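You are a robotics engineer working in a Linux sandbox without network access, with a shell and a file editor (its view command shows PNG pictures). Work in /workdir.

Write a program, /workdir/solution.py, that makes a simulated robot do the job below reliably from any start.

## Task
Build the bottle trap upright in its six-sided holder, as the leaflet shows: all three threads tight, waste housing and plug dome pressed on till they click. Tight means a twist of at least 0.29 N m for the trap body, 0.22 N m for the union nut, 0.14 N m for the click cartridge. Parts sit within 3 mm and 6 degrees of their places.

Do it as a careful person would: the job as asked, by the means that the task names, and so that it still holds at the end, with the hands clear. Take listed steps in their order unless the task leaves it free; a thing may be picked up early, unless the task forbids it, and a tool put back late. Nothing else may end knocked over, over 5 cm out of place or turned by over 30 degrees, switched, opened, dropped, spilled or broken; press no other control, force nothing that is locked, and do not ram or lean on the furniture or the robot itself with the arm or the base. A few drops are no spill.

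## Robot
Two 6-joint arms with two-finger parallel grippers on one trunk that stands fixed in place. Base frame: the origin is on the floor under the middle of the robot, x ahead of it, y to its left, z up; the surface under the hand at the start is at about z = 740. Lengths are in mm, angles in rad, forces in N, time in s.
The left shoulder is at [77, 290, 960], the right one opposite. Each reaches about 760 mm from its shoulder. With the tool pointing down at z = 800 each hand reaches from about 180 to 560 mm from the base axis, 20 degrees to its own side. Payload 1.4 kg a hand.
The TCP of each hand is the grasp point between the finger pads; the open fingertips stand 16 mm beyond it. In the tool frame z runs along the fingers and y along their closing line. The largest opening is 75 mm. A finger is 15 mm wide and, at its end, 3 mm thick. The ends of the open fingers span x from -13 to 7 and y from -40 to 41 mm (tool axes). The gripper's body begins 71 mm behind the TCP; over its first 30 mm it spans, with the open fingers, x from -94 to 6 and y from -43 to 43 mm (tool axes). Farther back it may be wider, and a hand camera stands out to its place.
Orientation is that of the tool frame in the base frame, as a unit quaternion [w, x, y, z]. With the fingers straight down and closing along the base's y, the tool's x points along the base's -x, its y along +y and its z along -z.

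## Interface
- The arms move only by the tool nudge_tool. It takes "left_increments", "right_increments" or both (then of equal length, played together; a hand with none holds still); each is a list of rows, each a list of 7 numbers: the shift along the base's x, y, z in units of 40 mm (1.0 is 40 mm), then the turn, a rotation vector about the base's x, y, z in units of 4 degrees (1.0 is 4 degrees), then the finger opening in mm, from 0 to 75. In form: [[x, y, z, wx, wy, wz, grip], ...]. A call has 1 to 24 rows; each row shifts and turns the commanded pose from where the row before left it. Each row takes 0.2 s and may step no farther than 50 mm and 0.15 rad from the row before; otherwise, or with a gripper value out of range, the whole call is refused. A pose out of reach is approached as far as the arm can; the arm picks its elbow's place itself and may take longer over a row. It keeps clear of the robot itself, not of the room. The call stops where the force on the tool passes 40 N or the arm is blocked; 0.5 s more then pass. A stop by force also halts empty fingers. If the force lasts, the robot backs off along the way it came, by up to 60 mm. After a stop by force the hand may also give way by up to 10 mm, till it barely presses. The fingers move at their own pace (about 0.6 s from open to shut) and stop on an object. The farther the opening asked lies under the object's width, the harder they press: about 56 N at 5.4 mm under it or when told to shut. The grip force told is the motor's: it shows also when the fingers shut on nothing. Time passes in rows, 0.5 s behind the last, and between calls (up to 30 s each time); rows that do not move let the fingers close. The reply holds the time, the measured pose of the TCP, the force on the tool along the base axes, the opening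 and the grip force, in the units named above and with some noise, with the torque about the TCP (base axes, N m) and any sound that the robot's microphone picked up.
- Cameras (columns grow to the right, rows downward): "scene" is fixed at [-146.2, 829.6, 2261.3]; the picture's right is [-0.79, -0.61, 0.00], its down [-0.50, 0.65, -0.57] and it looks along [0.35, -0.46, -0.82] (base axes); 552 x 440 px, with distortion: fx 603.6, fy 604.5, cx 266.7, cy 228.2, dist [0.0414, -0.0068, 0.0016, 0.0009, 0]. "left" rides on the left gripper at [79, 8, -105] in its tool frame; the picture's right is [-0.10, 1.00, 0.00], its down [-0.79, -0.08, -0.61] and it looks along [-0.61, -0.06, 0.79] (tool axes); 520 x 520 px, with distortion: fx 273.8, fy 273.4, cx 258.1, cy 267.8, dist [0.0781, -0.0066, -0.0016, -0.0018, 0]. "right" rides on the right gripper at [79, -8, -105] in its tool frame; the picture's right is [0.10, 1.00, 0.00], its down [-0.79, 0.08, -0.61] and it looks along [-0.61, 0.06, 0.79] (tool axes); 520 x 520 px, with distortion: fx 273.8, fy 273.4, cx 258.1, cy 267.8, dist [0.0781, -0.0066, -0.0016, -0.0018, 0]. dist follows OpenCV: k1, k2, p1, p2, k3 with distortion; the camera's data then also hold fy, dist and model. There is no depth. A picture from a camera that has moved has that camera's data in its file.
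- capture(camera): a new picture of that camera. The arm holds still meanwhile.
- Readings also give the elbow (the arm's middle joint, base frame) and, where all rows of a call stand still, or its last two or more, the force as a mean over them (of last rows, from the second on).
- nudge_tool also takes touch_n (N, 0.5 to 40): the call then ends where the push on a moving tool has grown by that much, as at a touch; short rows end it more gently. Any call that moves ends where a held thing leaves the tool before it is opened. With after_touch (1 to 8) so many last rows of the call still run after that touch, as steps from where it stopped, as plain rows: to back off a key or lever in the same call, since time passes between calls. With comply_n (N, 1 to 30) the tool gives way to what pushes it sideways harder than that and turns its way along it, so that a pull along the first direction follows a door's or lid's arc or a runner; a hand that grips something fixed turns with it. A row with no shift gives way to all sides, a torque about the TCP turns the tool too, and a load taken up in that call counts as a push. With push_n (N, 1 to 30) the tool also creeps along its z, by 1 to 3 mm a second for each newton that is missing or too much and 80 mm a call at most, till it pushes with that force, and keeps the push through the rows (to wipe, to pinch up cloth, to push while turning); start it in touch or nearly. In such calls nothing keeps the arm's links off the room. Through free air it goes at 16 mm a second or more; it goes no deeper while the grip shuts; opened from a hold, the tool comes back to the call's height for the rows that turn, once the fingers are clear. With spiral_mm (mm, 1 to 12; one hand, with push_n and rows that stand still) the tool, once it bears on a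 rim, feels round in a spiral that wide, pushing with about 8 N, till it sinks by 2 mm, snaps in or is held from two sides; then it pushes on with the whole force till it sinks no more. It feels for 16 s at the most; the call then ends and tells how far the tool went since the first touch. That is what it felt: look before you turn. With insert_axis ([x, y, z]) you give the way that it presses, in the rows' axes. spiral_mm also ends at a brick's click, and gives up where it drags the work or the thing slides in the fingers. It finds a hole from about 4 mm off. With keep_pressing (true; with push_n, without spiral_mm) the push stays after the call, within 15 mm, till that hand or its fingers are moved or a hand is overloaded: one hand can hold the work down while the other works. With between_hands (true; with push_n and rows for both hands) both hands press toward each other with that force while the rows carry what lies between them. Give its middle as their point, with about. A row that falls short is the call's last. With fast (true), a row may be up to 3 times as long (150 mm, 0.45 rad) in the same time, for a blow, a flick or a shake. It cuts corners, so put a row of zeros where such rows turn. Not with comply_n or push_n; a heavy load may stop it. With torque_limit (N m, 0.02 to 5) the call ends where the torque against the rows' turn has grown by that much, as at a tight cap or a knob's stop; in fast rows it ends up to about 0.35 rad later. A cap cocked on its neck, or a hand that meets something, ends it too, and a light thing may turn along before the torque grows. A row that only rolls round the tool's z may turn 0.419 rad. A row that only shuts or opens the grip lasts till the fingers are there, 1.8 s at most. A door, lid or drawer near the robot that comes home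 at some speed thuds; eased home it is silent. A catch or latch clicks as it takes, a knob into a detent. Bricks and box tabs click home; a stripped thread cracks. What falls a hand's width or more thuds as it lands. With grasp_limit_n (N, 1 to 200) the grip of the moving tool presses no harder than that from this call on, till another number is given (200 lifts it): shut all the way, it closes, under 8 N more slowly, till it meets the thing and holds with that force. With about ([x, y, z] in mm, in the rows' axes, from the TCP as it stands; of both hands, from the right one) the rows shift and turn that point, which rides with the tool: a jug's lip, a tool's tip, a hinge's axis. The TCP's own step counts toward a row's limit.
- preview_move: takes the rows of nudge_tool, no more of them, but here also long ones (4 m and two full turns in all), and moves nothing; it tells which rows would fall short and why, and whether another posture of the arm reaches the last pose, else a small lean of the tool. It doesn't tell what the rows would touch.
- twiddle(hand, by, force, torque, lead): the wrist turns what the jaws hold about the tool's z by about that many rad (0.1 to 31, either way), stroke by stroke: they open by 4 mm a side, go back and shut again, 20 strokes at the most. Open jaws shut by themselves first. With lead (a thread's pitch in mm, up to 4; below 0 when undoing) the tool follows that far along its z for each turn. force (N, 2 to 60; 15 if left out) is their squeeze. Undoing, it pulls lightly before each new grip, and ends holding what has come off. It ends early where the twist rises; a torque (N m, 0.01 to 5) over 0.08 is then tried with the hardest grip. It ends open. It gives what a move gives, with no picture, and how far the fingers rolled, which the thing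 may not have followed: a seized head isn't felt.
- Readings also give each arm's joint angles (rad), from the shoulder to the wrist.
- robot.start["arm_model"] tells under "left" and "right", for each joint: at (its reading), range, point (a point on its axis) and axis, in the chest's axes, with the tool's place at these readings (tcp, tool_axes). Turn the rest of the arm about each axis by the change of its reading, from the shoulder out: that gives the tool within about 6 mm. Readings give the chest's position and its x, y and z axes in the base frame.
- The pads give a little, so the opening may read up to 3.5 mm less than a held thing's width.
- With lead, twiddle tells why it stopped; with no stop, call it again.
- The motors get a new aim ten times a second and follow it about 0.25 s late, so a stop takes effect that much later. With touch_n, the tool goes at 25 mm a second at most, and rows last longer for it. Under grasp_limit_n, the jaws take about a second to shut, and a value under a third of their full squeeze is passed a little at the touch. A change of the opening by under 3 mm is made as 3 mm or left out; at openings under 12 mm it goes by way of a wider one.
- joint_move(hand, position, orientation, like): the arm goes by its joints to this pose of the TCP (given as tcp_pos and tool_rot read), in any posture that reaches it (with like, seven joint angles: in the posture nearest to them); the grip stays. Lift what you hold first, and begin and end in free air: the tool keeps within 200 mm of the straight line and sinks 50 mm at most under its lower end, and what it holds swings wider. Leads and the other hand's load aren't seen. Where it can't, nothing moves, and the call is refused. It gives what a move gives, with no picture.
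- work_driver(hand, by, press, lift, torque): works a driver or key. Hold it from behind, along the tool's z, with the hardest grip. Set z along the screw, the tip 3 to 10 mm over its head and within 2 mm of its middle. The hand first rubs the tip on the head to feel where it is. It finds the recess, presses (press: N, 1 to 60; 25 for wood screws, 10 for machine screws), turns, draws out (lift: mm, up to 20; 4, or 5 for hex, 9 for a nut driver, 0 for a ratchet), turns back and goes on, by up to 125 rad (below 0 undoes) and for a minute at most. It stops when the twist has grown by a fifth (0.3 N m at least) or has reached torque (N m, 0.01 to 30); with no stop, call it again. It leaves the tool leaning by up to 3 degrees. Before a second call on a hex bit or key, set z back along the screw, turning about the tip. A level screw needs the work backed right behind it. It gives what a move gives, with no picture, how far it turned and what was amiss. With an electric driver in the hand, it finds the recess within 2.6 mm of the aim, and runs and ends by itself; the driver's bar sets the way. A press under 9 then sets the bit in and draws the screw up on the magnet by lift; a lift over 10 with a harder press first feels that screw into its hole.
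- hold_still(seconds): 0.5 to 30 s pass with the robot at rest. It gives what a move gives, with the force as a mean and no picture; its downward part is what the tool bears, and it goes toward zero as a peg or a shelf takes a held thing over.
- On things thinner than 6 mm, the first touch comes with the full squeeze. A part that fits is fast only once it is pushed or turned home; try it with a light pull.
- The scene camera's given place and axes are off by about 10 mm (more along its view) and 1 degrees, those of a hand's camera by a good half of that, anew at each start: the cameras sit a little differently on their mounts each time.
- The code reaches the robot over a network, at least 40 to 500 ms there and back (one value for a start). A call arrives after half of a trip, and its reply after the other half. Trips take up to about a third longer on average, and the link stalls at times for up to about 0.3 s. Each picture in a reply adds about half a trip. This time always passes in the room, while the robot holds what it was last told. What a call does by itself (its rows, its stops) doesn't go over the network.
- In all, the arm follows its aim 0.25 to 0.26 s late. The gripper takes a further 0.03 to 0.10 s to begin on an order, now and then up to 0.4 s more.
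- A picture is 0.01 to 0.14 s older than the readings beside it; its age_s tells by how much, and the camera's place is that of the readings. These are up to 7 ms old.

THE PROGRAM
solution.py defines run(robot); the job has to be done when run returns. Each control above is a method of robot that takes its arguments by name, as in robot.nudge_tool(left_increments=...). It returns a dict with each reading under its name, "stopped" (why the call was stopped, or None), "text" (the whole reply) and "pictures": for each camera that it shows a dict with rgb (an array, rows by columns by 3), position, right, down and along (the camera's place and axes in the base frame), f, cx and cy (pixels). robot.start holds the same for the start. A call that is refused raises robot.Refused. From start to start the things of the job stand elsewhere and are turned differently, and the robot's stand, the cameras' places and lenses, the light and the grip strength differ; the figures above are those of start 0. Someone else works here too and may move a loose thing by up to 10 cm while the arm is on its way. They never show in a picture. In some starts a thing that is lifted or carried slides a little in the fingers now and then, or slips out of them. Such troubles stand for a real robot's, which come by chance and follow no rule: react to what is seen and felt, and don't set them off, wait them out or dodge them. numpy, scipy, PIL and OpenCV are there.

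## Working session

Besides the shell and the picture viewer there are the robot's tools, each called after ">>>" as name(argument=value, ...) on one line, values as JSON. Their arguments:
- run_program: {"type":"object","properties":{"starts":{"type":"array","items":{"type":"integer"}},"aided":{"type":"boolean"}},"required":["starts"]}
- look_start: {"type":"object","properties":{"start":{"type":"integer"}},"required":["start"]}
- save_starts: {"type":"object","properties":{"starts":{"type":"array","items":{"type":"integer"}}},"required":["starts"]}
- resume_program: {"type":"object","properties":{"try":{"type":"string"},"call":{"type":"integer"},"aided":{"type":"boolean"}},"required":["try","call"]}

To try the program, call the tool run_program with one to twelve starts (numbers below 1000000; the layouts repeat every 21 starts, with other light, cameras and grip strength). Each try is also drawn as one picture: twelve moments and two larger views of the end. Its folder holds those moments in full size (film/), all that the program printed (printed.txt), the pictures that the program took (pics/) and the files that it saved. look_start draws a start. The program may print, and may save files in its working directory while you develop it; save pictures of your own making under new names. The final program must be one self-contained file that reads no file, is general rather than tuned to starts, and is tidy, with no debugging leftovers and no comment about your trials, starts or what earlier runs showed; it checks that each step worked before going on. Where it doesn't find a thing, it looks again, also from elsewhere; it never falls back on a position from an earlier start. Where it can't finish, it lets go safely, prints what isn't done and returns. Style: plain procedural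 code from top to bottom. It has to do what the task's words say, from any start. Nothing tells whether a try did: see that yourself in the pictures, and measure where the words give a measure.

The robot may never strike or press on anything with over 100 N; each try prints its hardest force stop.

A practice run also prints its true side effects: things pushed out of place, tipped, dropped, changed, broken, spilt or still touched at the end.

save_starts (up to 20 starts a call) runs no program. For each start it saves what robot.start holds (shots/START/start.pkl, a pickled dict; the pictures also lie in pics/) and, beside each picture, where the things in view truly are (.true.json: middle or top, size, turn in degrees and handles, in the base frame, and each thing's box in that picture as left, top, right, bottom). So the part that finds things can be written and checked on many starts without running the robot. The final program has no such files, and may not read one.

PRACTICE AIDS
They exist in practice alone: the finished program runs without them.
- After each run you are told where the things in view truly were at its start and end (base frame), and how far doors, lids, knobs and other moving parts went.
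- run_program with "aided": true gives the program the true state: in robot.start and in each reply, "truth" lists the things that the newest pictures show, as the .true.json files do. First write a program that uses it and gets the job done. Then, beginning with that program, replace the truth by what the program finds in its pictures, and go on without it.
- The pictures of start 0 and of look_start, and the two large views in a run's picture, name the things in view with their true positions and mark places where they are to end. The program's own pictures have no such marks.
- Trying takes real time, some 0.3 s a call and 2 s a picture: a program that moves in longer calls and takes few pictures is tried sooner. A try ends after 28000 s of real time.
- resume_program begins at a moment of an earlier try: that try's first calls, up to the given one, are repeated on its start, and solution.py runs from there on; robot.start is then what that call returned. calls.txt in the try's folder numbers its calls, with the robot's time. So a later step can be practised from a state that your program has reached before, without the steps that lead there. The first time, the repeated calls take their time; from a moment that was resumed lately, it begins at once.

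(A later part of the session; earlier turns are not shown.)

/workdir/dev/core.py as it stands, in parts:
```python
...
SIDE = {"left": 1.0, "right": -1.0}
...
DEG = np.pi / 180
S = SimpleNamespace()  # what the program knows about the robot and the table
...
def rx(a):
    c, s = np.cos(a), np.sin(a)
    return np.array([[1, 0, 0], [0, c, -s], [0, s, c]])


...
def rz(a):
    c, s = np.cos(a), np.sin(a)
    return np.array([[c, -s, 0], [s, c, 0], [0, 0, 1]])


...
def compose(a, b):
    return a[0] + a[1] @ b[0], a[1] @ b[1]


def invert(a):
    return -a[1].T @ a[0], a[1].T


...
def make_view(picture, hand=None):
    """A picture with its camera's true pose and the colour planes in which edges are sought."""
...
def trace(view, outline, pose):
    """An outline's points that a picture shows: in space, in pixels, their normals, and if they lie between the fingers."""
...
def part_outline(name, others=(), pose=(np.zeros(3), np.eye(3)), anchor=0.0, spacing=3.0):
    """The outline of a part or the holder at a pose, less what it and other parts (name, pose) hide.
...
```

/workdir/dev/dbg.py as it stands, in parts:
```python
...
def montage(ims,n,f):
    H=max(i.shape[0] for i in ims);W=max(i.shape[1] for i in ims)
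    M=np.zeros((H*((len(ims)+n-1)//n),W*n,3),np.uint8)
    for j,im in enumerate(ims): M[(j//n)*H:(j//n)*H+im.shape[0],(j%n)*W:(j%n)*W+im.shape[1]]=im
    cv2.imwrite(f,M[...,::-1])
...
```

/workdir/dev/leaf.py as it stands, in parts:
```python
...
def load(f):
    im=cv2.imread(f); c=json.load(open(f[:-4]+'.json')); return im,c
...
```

```bash
cd /workdir/dev; cat src/70_grasp.py src/75_handle.py src/80_press.py
```

```text
# ---------------------------------------------------------------- choosing grasps

PAD = np.array([-2.0, 0.0, 8.0])  # the point of the finger pads that is put on a part's axis


def grasp(name, zone, heading, tilt):
    """The tool's pose in a part's frame."""
    R = tool(heading, tilt)
    pad = PAD + [0, 0, 2 * (name == "cartridge")]
    dip = max((R @ (pad - corner))[2] for corner in FINGER[2:5] * [1, 0, 1])
    _, height, aside = PARTS[name].grips[zone]
    return np.array([0, 0, height + dip]) - R @ pad + aside * R[:, 1], R


def opening_for(name, zone):
    return min(PARTS[name].grips[zone][0] + 18, 75)


def standing(pose):
    return pose[1][2, 2] > 0.9


def centre_of(name, pose):
    return place(pose, PARTS[name].height / 2 * UP)


def backed(pose, distance=50.0):
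    """The pose from which the hand comes in to this one."""
    return pose[0] - distance * unit(pose[1][:, 2] - 0.4 * UP), pose[1]


def grasps(name, pose):
    """Ways to hold a part that rests at this pose: (zone, heading, tilt) in its own frame."""
    if standing(pose):
        headings = np.arange(0, 360, 15) * DEG
        zones = [zone for zone, grip in enumerate(PARTS[name].grips) if zone == 0 or grip[2]]
        return [(zone, heading, tilt * DEG) for zone in zones for heading in headings for tilt in (0, 12, 22, 30, 37, 43, 48, 52, 56, 61)]
    below = bearing(-pose[1][2])
    return [(zone, below + slope * DEG + (tilt < 0) * np.pi, tilt * DEG) for zone in range(len(PARTS[name].grips))
            for slope in (0, -12, 12, -24, 24) for tilt in (*range(42, 143, 6), *range(-138, -37, 6))]


def merit(hand, pose, balls, nearest, least=0.8):
    """How comfortably a hand gets to a pose and away again; zero where it can't."""
    ease = min(slack(hand, pose), 0.3)
    if ease < 0.03 or slack(hand, backed(pose)) < 0.03:
        return 0.0
    room = min(nearest(arm_balls(hand, at, balls)) for at in (pose, backed(pose, 20), backed(pose)))
    return 0.0 if room < least else (ease / 0.3) ** 0.5 * (min(room, 4) / 4) ** 0.3 * (1 - 0.8 * abs(pose[1][2, 1]))


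def pick_options(name, pose):
    """The grasps that can be made on a resting part, the best first: (merit, hand, (zone, heading, tilt))."""
    nearest, itself = surroundings(obstacles([name])), surroundings(part_blocks(name, (np.zeros(3), np.eye(3))), False)
    options = []
    for hand in SIDE:
        for zone, (width, _, aside) in enumerate(PARTS[name].grips):
            balls, shut = hand_balls(hand, opening_for(name, zone)), hand_balls(hand, width + 3)
            for way in (way for way in grasps(name, pose) if way[0] == zone):
                hold = grasp(name, *way)
                at = compose(pose, hold)
                worth = merit(hand, at, balls, nearest)
                if worth and (aside or itself(np.c_[place(hold, shut[:, :3]), shut[:, 3]]) > 0):
                    straight = 0.7 + 0.3 * np.cos(bearing(at[1][:, 1]) - bearing(at[0] - shoulder(hand)) - np.pi / 2)
                    options.append((worth * straight, hand, way))
    return sorted(options, reverse=True)


def seat_pose(name, yaw=0.0, above=0.0):
    return compose(S.fixed["holder"], ([0, 0, PARTS[name].seat + above], rz(yaw)))


def rise(name):
    """How far above its seat a part is clear of those before it."""
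    before = list(PARTS)[:list(PARTS).index(name)]
    return max([HOLDER_TOP] + [PARTS[other].seat + PARTS[other].height for other in before]) - PARTS[name].seat


def seat_chooser(name):
    """A function that tells, for a grasp, how well the part can be brought to its seat and by which turn: (merit, yaw)."""
    nearest, known = surroundings(obstacles([name, "holder"] if name == "cup" else [name])), {}

    def best_turn(hand, way):
        zone, heading, tilt = way
        width, _, aside = PARTS[name].grips[zone]
        if zone and not aside or not 0 <= tilt < 92 * DEG:
            return 0.0, 0.0
        hold, balls = grasp(name, *way), hand_balls(hand, width + 10)
        outward = bearing(S.fixed["holder"][0] - shoulder(hand)) - bearing(S.fixed["holder"][1][:, 0]) - heading
        best = 0.0, 0.0
        for yaw in np.arange(6) * 60 * DEG if name == "cup" else outward + np.array([0, -20, 20, -45, 45, -70, 70]) * DEG:
            worth = merit(hand, compose(seat_pose(name, yaw, PARTS[name].let_go + 3), hold), balls, nearest)
            if worth and slack(hand, compose(seat_pose(name, yaw, rise(name) + 25), hold)) > 0.05:
                lean = 1 - 0.5 * abs(tilt - (12 if aside else 30) * DEG)
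                best = max(best, (worth * lean * (0.55 + 0.45 * np.cos(yaw - outward)), yaw))
        return best

    def choose(hand, way):
        key = hand, way[0], way[2], round(wrap(way[1], 60 * DEG), 2) if name == "cup" else 0
        if key not in known:
            known[key] = way[1], *best_turn(hand, way)
        heading, worth, yaw = known[key]
        return worth, yaw + heading - way[1]
    return choose


def plan_direct(name, options):
    """The best of some grasps for taking a part straight to its seat: (merit, hand, way, yaw)."""
    choose = seat_chooser(name)
    return max(((worth * at_seat, hand, way, yaw) for worth, hand, way in options for at_seat, yaw in [choose(hand, way)]), default=(0,))


def laid_down(name, pose, spot, yaw):
    """A resting part's pose when it is turned about the upright and put on the bare table at a spot."""
    R = pose[1]
    if standing(pose):
        return np.array([*spot, TABLE]), rz(yaw) @ swing(R[:, 2], UP) @ R
    R = rz(yaw) @ swing(R[:, 2], unit(R[:, 2] * [1, 1, name == "body"])) @ R
    return np.array([*spot, TABLE + PARTS[name].lying]) - PARTS[name].height / 2 * R[:, 2], R


def plan_move(name, pose, options):
    """The best way to put a part where it can be taken better: (merit, hand, way, new pose)."""
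    blocks = obstacles([name])
    nearest, clear, choose = surroundings(blocks), surroundings(blocks, False), seat_chooser(name)
    size = np.hypot(PARTS[name].radius, PARTS[name].height / 2 * (not standing(pose)))
    spots = [(x, y) for x in range(240, 580, 40) for y in range(-480, 481, 40) if clear(np.array([[x, y, TABLE + 15, size]])) > 25]
    flat = laid_down(name, pose, spots[0], 0)
    finals = [(choose(hand, way)[0], hand, way) for hand in SIDE for way in grasps(name, flat)
              if standing(pose) or abs((flat[1] @ grasp(name, *way)[1])[2, 1]) < 0.1]
    finals = [final for final in finals if final[0] > 0.5 * max(finals)[0]] or options
    random, balls, best = np.random.default_rng(0), {}, (0,)

    def worth_at(staged, option):
        worth, hand, way = option
        if (hand, way[0]) not in balls:
            balls[hand, way[0]] = hand_balls(hand, opening_for(name, way[0]))
        return worth * merit(hand, compose(staged, grasp(name, *way)), balls[hand, way[0]], nearest)

    for _ in range(2500):
        staged = laid_down(name, pose, spots[random.integers(len(spots))], random.uniform(-np.pi, np.pi))
        first = options[int(random.random() ** 2 * len(options))]
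        now = worth_at(staged, first)
        if now * (max(finals)[0] + 0.02) > best[0]:
            later = max(worth_at(staged, finals[k]) for k in random.integers(len(finals), size=6))
            roomy = min(clear(np.array([[*centre_of(name, staged), size]])), 70) / 70
            near = np.exp(-((norm((centre_of(name, staged) - shoulder(first[1]))[:2]) - 370) / 200) ** 2)
            best = max(best, (now * (later + 0.02 * near) * roomy, *first[1:], staged), key=lambda plan: plan[0])
    return best
# ---------------------------------------------------------------- taking and bringing parts

def spread_in(axes, shifts, turns):
    """The covariance of a pose that may stray by so much along and about some axes."""
    both = np.kron(np.eye(2), axes)
    return both @ np.diag(np.r_[shifts, np.array(turns) * DEG] ** 2) @ both.T


def steer(hand, goal, step=5.0):
    """Goes straight to a pose, allowing for how far the tool now trails its command."""
    (at, R), command = here(hand), aim(hand)
    return go_straight(hand, (command[0] + goal[0] - at, goal[1] @ R.T @ command[1]), step)


def settle(hand, goal, within=(0.5, 0.5, 0.8), tries=6):
    """Corrects the command till the readings say that the tool is at the goal."""
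    for _ in range(tries):
        (at, R), command = here(hand), aim(hand)
        if norm((goal[0] - at) / within) < 1:
            break
        follow(hand, [(command[0] + 0.6 * (goal[0] - at), turn(0.4 * turn_vector(goal[1] @ R.T)) @ command[1])])


def see_resting(view, name, pose, within):
    """Finds a part on the table near a pose."""
    turns = [0.3, 0.3, 8 if name == "cup" else 0.01] if standing(pose) else [3, 3, 8]
    angles = (0, -20, 20, -10, 10, 30) if within > 4 and (name == "cup" or not standing(pose)) else (0,)
    anchor = PARTS[name].height / 2
    guesses = [(centre_of(name, pose), rz(a * DEG) @ pose[1]) for a in angles]
    fit = locate([view], part_outline(name, anchor=anchor), guesses, spread_in(np.eye(3), [within / 2, within / 2, 2], turns))
    fit.pose = place(fit.pose, -anchor * UP), fit.pose[1]
    return fit


def slid_guesses(pose, tool_pose, angles):
    """A held part's pose when it has swung between the finger pads by each of some angles."""
    pivot = place(tool_pose, PAD)
    return [(pivot + R @ (pose[0] - pivot), R @ pose[1]) for R in (turn(a * DEG * tool_pose[1][:, 1]) for a in angles)]


def see_held(view, name):
    """Finds a part between the fingers: where it should be, unless it clearly has slid."""
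    pose, outline = compose(view.tool, S.hold[view.hand]), part_outline(name)
    loose = 3 if PARTS[name].grips[0][2] else 0.3
    kept = locate([view], outline, [pose], spread_in(view.tool[1], [1, loose / 3, 1], [loose / 2] * 3))
    slid = locate([view], outline, slid_guesses(pose, view.tool, (0, -7, 7)), spread_in(view.tool[1], [5, loose, 5], [loose, 5, loose]))
    return slid if slid.support > kept.support + 0.08 else kept


def top_of(name):
    return PARTS[name].height if name in PARTS else HOLDER_TOP


def tower():
    return [("holder", S.fixed["holder"])] + [(name, S.places[name]) for name in S.built]


def register(view, others):
    """Corrects a picture's camera by where it shows the tower, past other parts; gives the correction."""
    firm = [entry for entry in tower() if entry[0] not in ("tube", "washer", "cartridge", *dict(others))]
    top = place(firm[-1][1], top_of(firm[-1][0]) * UP)

    def outline(eye):
        curves = []
        for name, at in firm[-4:]:
            screens = [entry for entry in {**dict(tower()[1:]), **dict(others)}.items() if entry[0] != name]
            points, tangents = part_outline(name, screens, at, spacing=4)(place(invert(at), eye + top))
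            curves.append((place(at, points) - top, tangents @ at[1].T))
        return [np.vstack(c) for c in zip(*curves)]

    fit = locate([view], outline, [(top, np.eye(3))], spread_in(np.eye(3), [3] * 3, [0.4] * 3))
    shift = top - fit.pose[0] if fit.support > 0.35 and fit.count > 20 else np.zeros(3)
    view.pose, view.tool = (view.pose[0] + shift, view.pose[1]), (view.tool[0] + shift, view.tool[1])
    return shift


def see_in_tower(views, name, guesses, anchor, others, spread):
    """Finds a part at the tower; the spread is that of the point at the height anchor on its axis."""
    screens = [entry for entry in {**dict(tower()[1:]), **dict(others)}.items() if entry[0] != name]
    outline = part_outline(name, screens, guesses[0], anchor)
    fit = locate(views, outline, [(place(pose, anchor * UP), pose[1]) for pose in guesses], spread)
    fit.point, fit.pose = fit.pose[0], (place(fit.pose, -anchor * UP), fit.pose[1])
    return fit


def upright_spread(name, shift, lean):
    return spread_in(np.eye(3), [shift] * 3, [lean, lean, 3 if name in ("holder", "cup", "body") else 0.01])


def watch(hand, target, worker):
    """Takes a hand to where its camera sees a target from the side of the other hand, which goes through the worker poses."""
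    other = OTHER[hand]
    its_balls = np.vstack([arm_balls(other, pose, hand_balls(other, 75)) for pose in worker])
    its_sight = bearing(target - place(worker[0], mount(other)[0]))
    nearest, balls, choices = surroundings(obstacles()), hand_balls(hand, S.gap[hand]), []
    for heading in np.arange(0, 360, 10) * DEG:
        for distance, tilt in ((190, 52), (220, 52), (220, 64), (260, 52), (260, 64), (320, 52), (320, 64), (400, 52)):
            pose = viewpoint(hand, target, tool(heading, tilt * DEG), distance, (0, -0.3))
            if slack(hand, pose) > 0.08:
                own = arm_balls(hand, pose, balls)
                sight = np.linspace(place(pose, mount(hand)[0]), target, 12)[:-3]
                if apart(own, its_balls) > 30 and nearest(own) > 20 and apart(np.c_[sight, 0 * sight[:, 0]], its_balls) > 10:
                    choices.append((abs(np.sin(heading - its_sight)) / distance * min(slack(hand, pose), 0.3) ** 0.2, pose))
    for _, pose in sorted(choices, key=lambda choice: -choice[0])[:3]:
        if find_way(hand, inverse(hand, S.command[hand], True), motor_joints(hand, pose)):
            travel(hand, pose)
            return True
    return False


def look_at_tower(hand, watched, others):
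    """Pictures of the tower from a hand and from the other one, if it watches, and how the first had to be corrected."""
    views = [look(hand)] + [look(OTHER[hand]) for _ in range(watched)]
    for view in views[1:]:
        hide_hand(view, hand, S.fixed["holder"][0])
    return views, [register(view, others) for view in views][0]


def line_up(name, hand, yaw, watched):
    """Measures how the held part stands over the one that it goes on.

    Gives the tool's pose at which the part's foot is level with that one's top, and true over it.
    """
    mate = PARTS[name].mate
    base, carried, goal = dict(tower())[mate], None, None
    for trial in range(4):
        pose = compose(here(hand), carried or S.hold[hand])
        views, shift = look_at_tower(hand, watched, [(name, pose)])
        pose = pose if carried else (pose[0] + shift, pose[1])
        loose = mate in ("tube", "cartridge") and not carried
        lower = see_in_tower(views, mate, [base], top_of(mate), [(name, pose)], upright_spread(mate, *((2.5, 2) if loose else (0.8, 0.5))))
        if carried:
            upper = see_in_tower(views, name, [pose], 0, [(mate, lower.pose)], upright_spread(name, 1, 0.7))
        else:
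            upper = see_in_tower(views, name, slid_guesses(pose, views[0].tool, (0, -5, 5)), 0, [(mate, lower.pose)],
                                 spread_in(views[0].tool[1], [5, 2, 5], [1, 3, 1]))
        if min(lower.least, upper.least) < 0.25:
            raise Trouble(f"the {name} doesn't show over the {mate}")
        base, carried, before = lower.pose, compose(invert(here(hand)), upper.pose), goal
        R = base[1] @ rz(yaw) if name == "cup" else swing(upper.pose[1][:, 2], base[1][:, 2] if mate == "tube" else UP) @ upper.pose[1]
        goal = compose((lower.point, R), invert(carried))
        if before and norm(place(goal, carried[0]) - place(before, carried[0])) < 0.7:
            break
        above = goal[0] + (10 - trial) * R[:, 2], goal[1]
        steer(hand, above)
        settle(hand, above, (1, 1, 2))
    return goal, R[:, 2]


def lower(hand, start, axis, depth, free=0.0):
    """Lowers the tool along an axis, steering it for the first free mm; gives how far it got."""
    done, sag = 0.0, (aim(hand)[0] - here(hand)[0]) @ axis
    top = aim(hand)[0] @ axis + (start[0] - here(hand)[0]) @ axis
    while done < depth + 2.5:
        at, R = aim(hand)
        miss = start[0] - here(hand)[0]
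        aside = 0.6 * (miss - (miss @ axis) * axis) * (done <= free)
        done += 5 if free + 6 < done < depth - 8 or done < free - 8 else 2.5
        reply = follow(hand, [(at + aside + (top - done - at @ axis) * axis, R)])
        if (here(hand)[0] - aim(hand)[0]) @ axis + sag > 3.8 or reply["stopped"]:
            break
    return (start[0] - here(hand)[0]) @ axis
# ---------------------------------------------------------------- pressing

STIFFNESS = np.array([370, 370, 370, 16, 16, 16.0])  # of the joints, in N m per rad


def jacobian(hand, q):
    """How the finger pads shift and turn with each joint."""
    before = forward(hand, q)
    after = [forward(hand, q + nudge) for nudge in 1e-4 * np.eye(6)]
    return np.array([np.r_[place(pose, PAD) - place(before, PAD), turn_vector(pose[1] @ before[1].T)] for pose in after]).T / 1e-4


def press(hand, most):
    """Pushes the held part straight down, harder and harder till it clicks, and eases off; tells whether it clicked.

    The soft joints are wound up for each force, so that the tool neither slides nor tips.
    """
    goal, rest = here(hand), inverse(hand, S.read[hand], loose=True)
    J, weight, errors = jacobian(hand, rest), weight_torques(hand, rest), S.errors[hand]
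    per_newton, trim, clicked, resting = J[2] / 1000, np.zeros(6), False, S.read[hand][0][2]

    def wind_up(force):
        torques = force * per_newton
        return forward(hand, rest + trim - torques / STIFFNESS + joint_errors(weight, errors) - joint_errors(weight + torques, errors))

    for force in np.arange(3.0, 2 * most, 2.0):
        reply = send(hand, [wind_up(force)])
        felt = reply[hand + "_contact_force"][2]
        pose = real_pose(hand, inverse(hand, S.read[hand], loose=True), errors, weight + felt * per_newton)
        miss = np.r_[(place(goal, PAD) - place(pose, PAD)) * [1, 1, 0], turn_vector(goal[1] @ pose[1].T)]
        trim += 0.5 * np.linalg.solve(J, miss)
        clicked = "snap" in reply["text"] or "click" in reply["text"]
        if clicked or reply["stopped"] or felt > most:
            break
    for share in np.arange(0.85, -0.1, -0.15):
        if S.read[hand][0][2] > resting + 1 or reply["stopped"]:
            S.command[hand] = S.read[hand]
            break
        trim *= 0.7
        reply = send(hand, [wind_up(max(share, 0) * force)])
    return clicked
```

```bash
cd /workdir/dev; cat src/85_screw.py xcommon.py; cat dv.py dbg.py g1.py | head -120; cat ms.py
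```

```text
# ---------------------------------------------------------------- screwing

# For each thread: its pitch, its turns, and the torque reading that it is tightened to, well over what is asked.
THREADS = {"body": (3.0, 2, 0.7), "nut": (3.0, 2, 0.65), "cartridge": (1.25, 4, 0.45)}


def close_in(hand, pose, others=()):
    """Takes the open hand to a pose at the tower, guided by its camera; gives how far off the arm is there."""
    travel(hand, backed(pose, 40))
    shift = -register(look(hand), others)
    go_straight(hand, (pose[0] + shift, pose[1]), 8)
    shift = -register(look(hand), others)
    settle(hand, (pose[0] + shift, pose[1]))
    return shift


def brace(hand):
    """Holds the housing by its neck, from the side, so that it can't turn along."""
    foot, R = S.places["housing"][0], None
    for aside in np.arange(50, -11, -5) * DEG:
        R = tool(bearing(foot - shoulder(hand)) - SIDE[hand] * aside, 90 * DEG)
        pose = foot - 2 * UP - 11 * R[:, 2], R
        if min(slack(hand, pose), slack(hand, backed(pose, 40))) > 0.12:
            break
    S.grip[hand] = 70.0
    close_in(hand, pose)
    set_grip(hand, 0, grasp_limit_n=200)
    if abs(S.gap[hand] - 41) > 4:
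        raise Trouble("the housing isn't held by its neck")


def let_loose(hand, opening):
    """Takes the strain off the arm, opens the fingers and draws them back."""
    go_straight(hand, here(hand))
    set_grip(hand, opening)
    go_straight(hand, backed(aim(hand)), 10)


def stroke_pose(name, foot, heading, tilt):
    return compose((foot, np.eye(3)), grasp(name, 0, heading, tilt))


def plan_strokes(name, foot, hand):
    """The lean and the first and last heading for long strokes round a part."""
    nearest, plans = surroundings(obstacles([name])), []
    balls = hand_balls(hand, opening_for(name, 0))
    its_balls = arm_balls(OTHER[hand], here(OTHER[hand]), hand_balls(OTHER[hand], 70))
    for tilt in (0, 12, 22, 30, 37, 45, 52, 60, 68, 76):
        run = 0
        for heading in bearing(foot - shoulder(hand)) + np.arange(-110, 111, 5) * DEG:
            pose = stroke_pose(name, foot, heading, tilt * DEG)
            own = arm_balls(hand, pose, balls)
            fine = min(slack(hand, pose), slack(hand, backed(pose, 40)) + 0.04) > 0.1 and nearest(own) > -0.5 and apart(own, its_balls) > 6
            run = run + 1 if fine else 0
            plans.append((min(run, 25) + 0.05 * run - 0.15 * abs(tilt - 22), tilt * DEG, heading, run - 1))
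    _, tilt, first, steps = max(plans)
    if steps < 5:
        raise Trouble(f"no room to turn the {name}")
    spare = max(steps - 24, 0) * 2.5 * DEG
    return tilt, first - spare, first - steps * 5 * DEG + spare


def screw(name, hand):
    """Turns a part down its thread, stroke by stroke, till the twist shows that it is tight."""
    pitch, turns, tight = THREADS[name]
    foot, width = S.places[name][0], PARTS[name].grips[0][0]
    tilt, first, last = plan_strokes(name, foot, hand)
    S.grip[hand] = opening = min(width + 14, 75)
    foot = foot + close_in(hand, stroke_pose(name, foot, first, tilt))
    foot, turned_by, twist = foot + aim(hand)[0] - here(hand)[0], 0.0, 0.0

    def turn_to(heading, step, **options):
        start = bearing(-aim(hand)[1][:, 0])
        angles = start + np.linspace(0, wrap(heading - start), int(abs(wrap(heading - start)) / (step * DEG)) + 2)[1:]
        sunk = np.minimum(turned_by + np.maximum(start - angles, 0), turns * 2 * np.pi) * pitch / (2 * np.pi)
        reply = follow(hand, [stroke_pose(name, foot - depth * UP, angle, tilt) for angle, depth in zip(angles, sunk)], **options)
        return reply, wrap(start - bearing(-aim(hand)[1][:, 0]))

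    while twist < tight:
        if turned_by > (turns + 1.5) * 2 * np.pi:
            let_loose(hand, opening)
            raise Trouble(f"the {name} doesn't get tight")
        set_grip(hand, 0, grasp_limit_n=200)
        if abs(S.gap[hand] - width + 1) > 4:
            let_loose(hand, opening)
            raise Trouble(f"the {name} isn't between the fingers")
        near_end = turned_by + first - last > (turns - 0.25) * 2 * np.pi
        reply, angle = turn_to(last, 2.5 if near_end else 5, torque_limit=0.35 * tight)
        turned_by += angle
        while twist < tight and wrap(bearing(-aim(hand)[1][:, 0]) - last) > 0.5 * DEG:
            reply, angle = turn_to(bearing(-aim(hand)[1][:, 0]) - 1.5 * DEG, 2)
            turned_by, twist = turned_by + angle, reply[hand + "_torque"][2]
        if twist < tight:
            set_grip(hand, opening)
            turn_to(first, 6.5)
    let_loose(hand, opening)
    return turned_by
import pickle, time
SHORT={'trap cup':'cup','cup seal':'seal','trap body':'body','dip tube':'tube','cone washer':'washer','union nut':'nut','waste housing':'housing','basin gasket':'gasket','waste strainer':'strainer','click cartridge':'cartridge','plug dome':'dome'}
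TRUTH={}
class Spy:
    def __init__(s,r,n=0): s.r=r; s.start=r.start; s.take(r.start); s.n=n
    def take(s,reply):
        for t in reply.get('truth') or []:
            if t['name'] in SHORT: TRUTH[SHORT[t['name']]]=t
        return reply
    def __getattr__(s,n):
        def call(**k):
            s.n+=1; return s.take(getattr(s.r,n)(**k))
        return call
def checkpoint(**more):
    save_state('state_%d.pkl'%S.robot.n,**more); print('CHECKPOINT',S.robot.n,'t',S.reply['time'])
def restore(robot,run,n):
    more=resume(robot,run,'state_%d.pkl'%n); S.robot.n=n; return more
def snap(cam,c=None,r=50,tag=''):
    v=look(cam); c=v.tool[0] if c is None else np.array(c,float); k=len(SHOTS); SHOTS.append((v,k)); v.marks=[]; v.snap=(c,r,tag); return v
def truth_places():
    for n,t in TRUTH.items():
        S.places[n]=(np.array([*t['centre'][:2],max(t['foot_top_z'][0],740) if n!='cartridge' else 715.]),np.eye(3))
def save_state(f='state.pkl',**more):
    pickle.dump(({k:v for k,v in vars(S).items() if k not in('robot',)},TRUTH,more),open(f,'wb'))
def truth_pose(n,t):
    c=np.array(t['centre'],float); R=rz(t['yaw']*DEG)
    if t['tilt']>45:
        if n=='body': R=R@rx(np.pi/2+.04)@rz(-0.25); return c-R@[8.5,0,36]+[0,0,0],R
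        R=R@rx(np.pi/2); return c-R@[0,0,29],R
    if n=='cup': R=R@rz(np.pi/6)
    return np.array([*c[:2],t['foot_top_z'][0]]),R
def truth_places(shift=np.zeros(3)):
    for n,t in TRUTH.items(): p=truth_pose(n,t); S.places[n]=(p[0]+shift,p[1])
np.set_printoptions(precision=2,suppress=True,linewidth=170)
exec(open('/workdir/dev/dbg.py').read())
SHOTS=[]
_locate=locate
def locate(views,outline,guesses,spread):
    f=_locate(views,outline,guesses,spread)
    for view in views:
        P=trace(view,outline,f.pose)[0]
        if not hasattr(view,'marks'): view.marks=[]; SHOTS.append((view,len(SHOTS)))
        view.marks.append((f.support,P))
    return f
_sit=see_in_tower
def see_in_tower(views,name,poses,anchor,*a):
    f=_sit(views,name,poses,anchor,*a); print('   see',name,'%.2f(%.2f)/%d'%(f.support,f.least,f.count),'moved',f.point-place(poses[0],anchor*UP),'at',f.point-S.fixed['holder'][0],'lean',f.pose[1][:2,2]/DEG,'| truth',tr(name) if name in TRUTH else ''); return f
_reg=register
def register(view,others):
    s=_reg(view,others); print('   reg',view.hand,s,'%.2f/%d'%(view.marks[-1][0],len(view.marks[-1][1]))); view.marks=[]; return s
def dump_shots():
    for v,k in SHOTS:
        M=[m for m in v.marks if len(m[1])]
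        if hasattr(v,'snap'):
            im=crop_draw(v,v.snap[0],v.snap[1],[m[1] for m in M],size=400); cv2.putText(im,'%d %s '%(k,v.snap[2]),(3,14),0,.5,(255,255,0),1); cv2.imwrite('s%03d.png'%k,im[...,::-1]); continue
        if len(M)>3: M=[max(M,key=lambda m:m[0])]
        if not M: cv2.imwrite('s%03d.png'%k,v.rgb[...,::-1]); continue
        P=np.vstack([m[1] for m in M]); c=(P.min(0)+P.max(0))/2
        im=crop_draw(v,c,max(norm(P-c).max()*1.1,35),[m[1] for m in M],size=400)
        cv2.putText(im,'%d %s '%(k,v.hand[0])+' '.join('%.2f'%m[0] for m in M),(3,14),0,.5,(255,255,0),1); cv2.imwrite('s%03d.png'%k,im[...,::-1])
def report(tag,hand):
    r=S.reply; print('%-10s'%tag,'t%.0f'%r['time'],'at',here(hand)[0],'lag',aim(hand)[0]-here(hand)[0],turn_vector(aim(hand)[1]@here(hand)[1].T)/DEG,'F',r[hand+'_contact_force'],'T',r[hand+'_torque'],'gap',r[hand+'_finger_gap'],r[hand+'_grasp_force'],r['stopped'] or '',extra_text(r))
def extra_text(r): return ' | '.join(l for l in r['text'].split('\n') if not l.startswith(('left_','right_','time','chest','head pan','left joints allow','right joints allow')) and l.strip())
def resume(robot,run,f='state.pkl'):
    d,T,more=pickle.load(open(f'/workdir/runs/{run}/{f}','rb')); vars(S).update(d); TRUTH.update(T); S.robot=Spy(robot); note(robot.start if 'time' in robot.start and 'left_tcp_pos' in robot.start else S.reply); return more
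def start_aided(robot):
    begin(Spy(robot)); S.built=[]; S.hold={}; truth_places()
    for h in SIDE: park(h)
    find_workplace([look('scene')]); truth_places()
    for h in SIDE: calibrate(h); park(h)
    c=np.array(TRUTH['seal']['centre']); truth_places(); print('holder',S.fixed['holder'][0],[S.errors[h][:6]/DEG for h in SIDE])
def x_pick(name,within=14,plan=None):
    for attempt in range(3):
        _,hand,way,yaw=plan or plan_direct(name,pick_options(name,S.places[name])); print('==',name,hand,way[0],np.array(way[1:])/DEG,_)
        hold=grasp(name,*way); pose=S.places[name]
        S.grip[hand]=opening_for(name,way[0]); travel(hand,backed(compose(pose,hold)))
        v=look(hand); f=see_resting(v,name,pose,within); print('seen',f.support,f.count,f.pose[0]-pose[0],turn_vector(f.pose[1]@pose[1].T)/DEG)
        if f.support>0.35: break
        S.places[name]=truth_pose(name,TRUTH[name]); shift_by(hand,[0,0,20])
    pose=f.pose; goal=compose(pose,hold); go_straight(hand,backed(goal,30)); go_straight(hand,goal,10); report('at part',hand); settle(hand,goal); report('settled',hand)
    v=look(hand); f=see_resting(v,name,pose,3); print('seen',f.support,f.count,f.pose[0]-pose[0],turn_vector(f.pose[1]@pose[1].T)/DEG)
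    goal=(compose(f.pose,hold)[0],goal[1]); settle(hand,goal); report('settled',hand)
    at=here(hand); S.hold[hand]=compose(invert(at),f.pose); print('hold err',S.hold[hand][0]-invert(hold)[0])
    S.hold[hand]=(S.hold[hand][0]*[1,0,1]+invert(hold)[0]*[0,1,0],invert(hold)[1])
    set_grip(hand,0,grasp_limit_n=PARTS[name].squeeze); report('closed',hand)
    del S.places[name]; shift_by(hand,[0,0,15],8); go_straight(hand,backed(aim(hand),40)); report('lifted',hand)
    v=look(hand); f=see_held(v,name); h=compose(invert(v.tool),f.pose); print('held',f.support,f.count,h[0]-S.hold[hand][0],turn_vector(h[1]@S.hold[hand][1].T)/DEG); S.hold[hand]=h
    S.load[hand]=part_balls(name,h)
    return hand,way,yaw
def x_hover(name,hand,yaw,gap=13):
    mate=PARTS[name].mate; top=(PARTS[mate].seat if mate in PARTS else 0)+top_of(mate)
    above=max(rise(name),top-PARTS[name].seat)+gap; goal=compose(seat_pose(name,yaw,above),invert(S.hold[hand]))
    travel(hand,(goal[0]+[0,0,14],goal[1])); go_straight(hand,goal,5); report('hover',hand)
    print('watch',watch(OTHER[hand],S.fixed['holder'][0]+top*UP,[goal,(goal[0]-above*UP,goal[1]),backed((goal[0]-above*UP,goal[1]))]),here(OTHER[hand])[0])
def x_release(name,hand,way,yaw):
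    if not PARTS[name].grips[0][2]: go_straight(hand,here(hand))
    set_grip(hand,opening_for(name,way[0]) if not PARTS[name].grips[0][2] else 14); S.load[hand]=np.zeros((0,4)); S.places[name]=seat_pose(name,yaw)
    if name not in S.built: S.built.append(name)
    go_straight(hand,backed(aim(hand)),10); x_check(name,hand)
def x_check(name,hand,within=5):
    views,_=look_at_tower(hand,True,[(name,S.places[name])]); f=see_in_tower(views,name,[S.places[name]],top_of(name)/2,[],upright_spread(name,within/2,2)); return f
def tr(n): t=TRUTH[n]; return '%s %s yaw %s tilt %s z %s'%(n,t['centre'][:2],t['yaw'],t['tilt'],t['foot_top_z'])
def x_screw(name,foot,pitch,limit,target,strokes=12,step=5):
    hand,tilt,hi,lo=plan_strokes(name,foot); print('strokes',hand,tilt/DEG,hi/DEG,lo/DEG); op=min(PARTS[name].grips[0][0]+14,75); S.grip[hand]=op
    travel(hand,backed(stroke_pose(name,foot,hi,tilt),30)); v=look(hand)
    tower=[("holder", S.fixed["holder"])] + [(o, S.places[o] if o!=name else (foot,S.places[o][1])) for o in S.built]
    sh=-register(v,[(name,(foot,S.places[name][1]))]); print('shift',sh); foot=foot+sh*[1,1,0.5]
    g=stroke_pose(name,foot,hi,tilt); go_straight(hand,g,8); settle(hand,g); bias=aim(hand)[0]-here(hand)[0]; tot=0
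    for k in range(strokes):
        set_grip(hand,0,grasp_limit_n=200); R0=here(hand)[1]; n=int((hi-lo)/(step*DEG))+1
        r=follow(hand,[stroke_pose(name,foot+bias-[0,0,1+pitch*(hi-a)/6.283],a,tilt) for a in np.linspace(hi,lo,n+1)[1:]],torque_limit=limit)
        t=-turn_vector(here(hand)[1]@R0.T)[2]; tot+=t; foot=foot-[0,0,pitch*t/6.283]
        snap(hand,None,60); print('stroke %.0f tot %.0f'%(t/DEG,tot/DEG),'T',r[hand+'_torque'],'F',r[hand+'_contact_force'],S.gap[hand],tr(name),'housing',TRUTH['housing']['yaw'],extra_text(r)[30:])
        a=bearing(-aim(hand)[1][:,0]) 
        if r['stopped']:
            checkpoint(hand=hand,tilt=tilt)
            for j in range(40):
                c=aim(hand); Q=rz(-1.5*DEG); r=follow(hand,[(foot+Q@(c[0]-foot),Q@c[1])]); print('  %.1f'%(-turn_vector(here(hand)[1]@R0.T)[2]/DEG),r[hand+'_torque'],S.gap[hand],extra_text(r))
                if r[hand+'_torque'][2]>target or r['stopped'] or 'crack' in r['text']: break
            go_straight(hand,here(hand)); set_grip(hand,op); go_straight(hand,backed(aim(hand)),10); return hand
        set_grip(hand,op); follow(hand,[stroke_pose(name,foot+bias,b,tilt) for b in np.linspace(a,hi,int((hi-a)/0.12)+2)[1:]])
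    return hand
def x_step(name,depth,free=0):
    hand,way,yaw=x_pick(name); print(tr(name)); x_hover(name,hand,yaw); checkpoint(hand=hand,way=way,yaw=yaw)
    goal,axis=line_up(name,hand,yaw,True); start=goal[0]+2*axis,goal[1]; steer(hand,start,3); settle(hand,start); checkpoint(hand=hand,way=way,yaw=yaw,goal=goal,axis=axis)
    S.xs=start,axis
    if depth:
        d=lower(hand,start,axis,depth+2,free+2)-2; report('down %.1f'%d,hand); look(hand); print(tr(name)); checkpoint(hand=hand,way=way,yaw=yaw,goal=goal,axis=axis)
    return hand,way,yaw
def x_creep(name,hand,start,axis,most,step=2,stop=3.5,every=4,others=()):
    for k in range(int(most/step)):
        at,R=aim(hand); miss=start[0]-here(hand)[0]; r=follow(hand,[(at+0.3*(miss-(miss@axis)*axis)*((here(hand)[0]-aim(hand)[0])@axis<3)-step*axis,R)])
        report('%.1f'%((start[0]-here(hand)[0])@axis-2),hand)
        if k%every==every-1: snap(OTHER[hand],here(hand)[0],45); print(tr(name),*[tr(o) for o in others])
        if (here(hand)[0]-aim(hand)[0])@axis>stop or r['stopped'] or 'click' in r['text']: break
    snap(OTHER[hand],here(hand)[0],45); print(tr(name),*[tr(o) for o in others])
def x_press(name,hand,start,axis,most,step=1.5,fmax=30,every=4,others=()):
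    for k in range(int(most/step)):
        at,R=aim(hand); miss=start[0]-here(hand)[0]; r=follow(hand,[(at+0.7*(miss-(miss@axis)*axis)-step*axis,R)])
        report('%.1f'%((start[0]-here(hand)[0])@axis-2),hand)
        if k%every==every-1: snap(OTHER[hand],here(hand)[0],45); print(tr(name),*[tr(o) for o in others])
        if r[hand+'_contact_force'][2]>fmax or r['stopped'] or 'click' in r['text']: break
    snap(OTHER[hand],here(hand)[0],45); print(tr(name),*[tr(o) for o in others])
_send=send; VERB=[0]
def send(hand,path,**o):
    r=_send(hand,path,**o)
    if VERB[0]:
        report('send',hand)
        if VERB[0]>1 and "torque_limit" in o: look(hand); print(*[tr(n) for n in VERB[1:]])
    return r

def x_stage(name):
    plan=plan_move(name,S.places[name],pick_options(name,S.places[name])); hand,way,staged=x_pick(name,plan=plan); print('staged',staged[0],staged[1][:,2])
    goal=compose(staged,grasp(name,*way)); travel(hand,(goal[0]+40*UP,goal[1])); start=goal[0]+8*UP,goal[1]; go_straight(hand,start,8); settle(hand,start)
    print('lowered',lower(hand,start,UP,12,8)); go_straight(hand,here(hand)); set_grip(hand,opening_for(name,way[0])); S.load[hand]=np.zeros((0,4)); go_straight(hand,backed(aim(hand)),10)
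    f=see_resting(look(hand),name,staged,14); print('seen',f.support,f.pose[0]-staged[0],tr(name)); S.places[name]=f.pose; checkpoint()
for _f in ('core','dbg'): exec(compile(open(f'/workdir/dev/{_f}.py').read(),f'/workdir/dev/{_f}.py','exec'))
import pickle
np.set_printoptions(precision=2,suppress=True,linewidth=170)
def montage(ims,n,f):
    H=max(i.shape[0] for i in ims);W=max(i.shape[1] for i in ims)
    M=np.zeros((H*((len(ims)+n-1)//n),W*n,3),np.uint8)
    for j,im in enumerate(ims): M[(j//n)*H:(j//n)*H+im.shape[0],(j%n)*W:(j%n)*W+im.shape[1]]=im
    cv2.imwrite(f,M[...,::-1])
def draw(view,Ps,box=None,z=3,size=None,pad=12,gamma=1,cols=((255,0,255),(0,255,255),(255,255,0))):
    if not isinstance(Ps,list): Ps=[Ps]
    im=view.rgb; uvs=[pixels(view,P) for P in Ps]; uv=np.concatenate(uvs)
    if gamma!=1: im=(255*(im/255.)**gamma).astype(np.uint8)
    if box is None: box=np.clip(np.r_[uv.min(0)-pad,uv.max(0)+pad].astype(int),0,max(im.shape))
    box=np.array(box)
    if box[2]-box[0]<4 or box[3]-box[1]<4: box=np.array([0,0,520,520])
    if size: z=size/max(box[2]-box[0],box[3]-box[1])
    out=cv2.resize(im[box[1]:box[3],box[0]:box[2]],None,fx=z,fy=z,interpolation=cv2.INTER_CUBIC)
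    for k,uv in enumerate(uvs):
        for u in np.clip(uv,-999,999): cv2.circle(out,tuple(int(v) for v in ((u-box[:2]+0.5)*z-0.5)*16),13,cols[k%len(cols)],-1,cv2.LINE_AA,4)
    return out
def outl(view,outline,pose): return place(pose,outline(place(invert(pose),view.pose[0]))[0])
class FakeRobot:
    def __init__(s,st): s.start=st
def load_start(i): return pickle.load(open(f'/workdir/shots/{i}/start.pkl','rb'))
def truth_of(i):
    import json; T={}
    for j in (i%21,i%21+21):
        for c in ('scene','left','right'):
            try:
                for t in json.load(open(f'/workdir/shots/{j}/pics/000_{c}.true.json'))['things']: T[t['name']]=t
            except FileNotFoundError: pass
    return T
def load_state(run):
    d,T,more=pickle.load(open(f'/workdir/runs/{run}/state.pkl','rb')); vars(S).update(d); return T,more
def crop(view,c,r,size=380,gamma=1,upright=True):
    """picture around a 3D point, turned so that up is up"""
    uv=pixels(view,c); k=r*view.lens['f']/((c-view.pose[0])@view.pose[1][:,2])
    d=pixels(view,c+[0,0,1.])-uv; a=np.degrees(np.arctan2(d[0],-d[1])) if upright else 0
    M=cv2.getRotationMatrix2D(tuple(map(float,uv)),a,size/2/k); M[:,2]+=size/2-uv
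    im=view.rgb if gamma==1 else (255*(view.rgb/255.)**gamma).astype(np.uint8)
    return cv2.warpAffine(im,M,(size,size),flags=cv2.INTER_CUBIC),M
def crop_draw(view,c,r,Ps,size=380,gamma=1,cols=((255,0,255),(0,255,255),(255,255,0))):
    im,M=crop(view,c,r,size,gamma)
    for k,P in enumerate(Ps):
        if len(P):
            for u in np.clip(pixels(view,P)@M[:,:2].T+M[:,2],-999,999): cv2.circle(im,tuple(int(x) for x in u*16),12,cols[k%len(cols)],-1,cv2.LINE_AA,4)
    return im
exec(open('dv.py').read()); exec(open('xcommon.py').read())
H={**{k:(520,100,0) for k in (2,4,9,10,11,14,15,19)},7:(520,50,0),**{k:(520,0,0) for k in (0,1,12,17)},6:(520,-50,0),8:(520,-100,0),18:(520,-100,0),5:(520,-300,0),13:(570,-150,0),**{k:(514.2,-228.6,-45) for k in (3,16,20)}}
def setup(i):
    begin(FakeRobot(load_start(i))); TRUTH.clear(); TRUTH.update({SHORT[k]:t for k,t in truth_of(i).items() if k in SHORT}); truth_places()
    P=(np.array([*H[i][:2],740.]),rz(H[i][2]*DEG)); S.fixed={'holder':P,'rack':(place(P,RACK_FROM_HOLDER),P[1]),'leaflet':(place(P,[200,0,0]),P[1])}
if __name__=='__main__':
  for i in range(21):
    setup(i); out=[]; t=time.time()
    for n in PARTS:
        if n not in S.places: continue
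        p=plan_direct(n,S.places[n])
        out.append('%s:%s%d'%(n[:4],p[1][0],round(p[2][2]/DEG)) if p else '%s:--(%d)'%(n[:4].upper(),len(pick_options(n,S.places[n]))))
        S.places[n]=seat_pose(n,-np.pi/2)
    print(i,*out,'%.1fs'%(time.time()-t))
import sys,glob,cv2,numpy as np
fs=[f for r in sys.argv[1].split(',') for f in sorted(glob.glob(f'/workdir/runs/{r}/s[0-9]*.png'))[slice(*map(int,sys.argv[2:4])) if len(sys.argv)>3 else slice(None)]]
ims=[cv2.resize(cv2.imread(f),(380,380),interpolation=cv2.INTER_AREA) for f in fs][:20]; n=4
while len(ims)%n: ims.append(0*ims[0])
cv2.imwrite('/workdir/dev/a.png',np.vstack([np.hstack(ims[i:i+n]) for i in range(0,len(ims),n)]))
```

```bash
cd /workdir/dev; ls ../runs/037_start3/pics | head -8; ls ../runs/037_start3; cat > sv.py <<'EOF'
exec(open('dv.py').read())
import glob, json, time
SHORT={'trap cup':'cup','cup seal':'seal','trap body':'body','dip tube':'tube','cone washer':'washer','union nut':'nut','waste housing':'housing','basin gasket':'gasket','waste strainer':'strainer','click cartridge':'cartridge','plug dome':'dome'}
H={**{k:(520,100,0) for k in (2,4,9,10,11,14,15,19)},7:(520,50,0),**{k:(520,0,0) for k in (0,1,12,17)},6:(520,-50,0),8:(520,-100,0),18:(520,-100,0),5:(520,-300,0),13:(570,-150,0),**{k:(514.2,-228.6,-45) for k in (3,16,20)}}
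def truth_pose(n,t):
    c=np.array(t['centre'],float); R=rz(t['yaw']*DEG)
    if t['tilt']>45:
        if n=='body': R=R@rx(np.pi/2+.04)@rz(-0.25); return c-R@[8.5,0,36]+[0,0,0],R
        R=R@rx(np.pi/2); return c-R@[0,0,29],R
    if n=='cup': R=R@rz(np.pi/6)
    return np.array([*c[:2],t['foot_top_z'][0]]),R
def load_survey(i):
    d=glob.glob(f'/workdir/runs/03[78]_start{i}')[0]
    st,T,more=pickle.load(open(glob.glob(d+'/state_*.pkl')[0],'rb')); vars(S).clear(); vars(S).update(st); S.gap={h:75. for h in SIDE}
    views=[]
    for f in sorted(glob.glob(d+'/pics/*.png')):
        if f.split('/')[-1].startswith('000_'): continue
        j=json.load(open(f[:-4]+'.json')); j['rgb']=cv2.imread(f)[...,::-1].copy(); cam=f[:-4].split('_')[-1]
        views.append(make_view(j,cam if cam in SIDE else None))
    P=(np.array([*H[i%21][:2],740.]),rz(H[i%21][2]*DEG)); M=compose(S.fixed['holder'],invert(P))
    return views,{n:compose(M,truth_pose(n,t)) for n,t in T.items()},T
if __name__=='__main__':
    import sys
    views,TP,T=load_survey(int(sys.argv[1])); print(len(views),[v.hand and v.hand[0] for v in views])
    ims=[]
    for v in views[-17:-1]:
        im=v.rgb.copy()
        for n,p in TP.items():
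            P=trace(v,part_outline(n),p)[1]
            for u in P[::3]: cv2.circle(im,tuple(int(x) for x in u),0,(255,0,255),-1)
        ims.append(im[:400,20:500])
    montage(ims,4,'a.png')
EOF
python3 sv.py 12
```

```text
000_left.json
000_left.png
000_right.json
000_right.png
000_scene.json
000_scene.png
003_scene.json
003_scene.png
calls.txt
film
film.png
pics
printed.txt
solution.py
state_89.pkl
42 [None, 'l', 'l', 'l', 'l', 'l', 'l', 'l', 'l', 'l', 'l', 'l', 'l', 'r', 'r', 'r', 'r', 'r', 'r', 'r', 'r', 'r', 'r', 'r', 'r', 'l', 'l', 'l', 'l', 'l', 'l', 'l', 'l', 'r', 'r', 'r', 'r', 'r', 'r', 'r', 'r', None]
```

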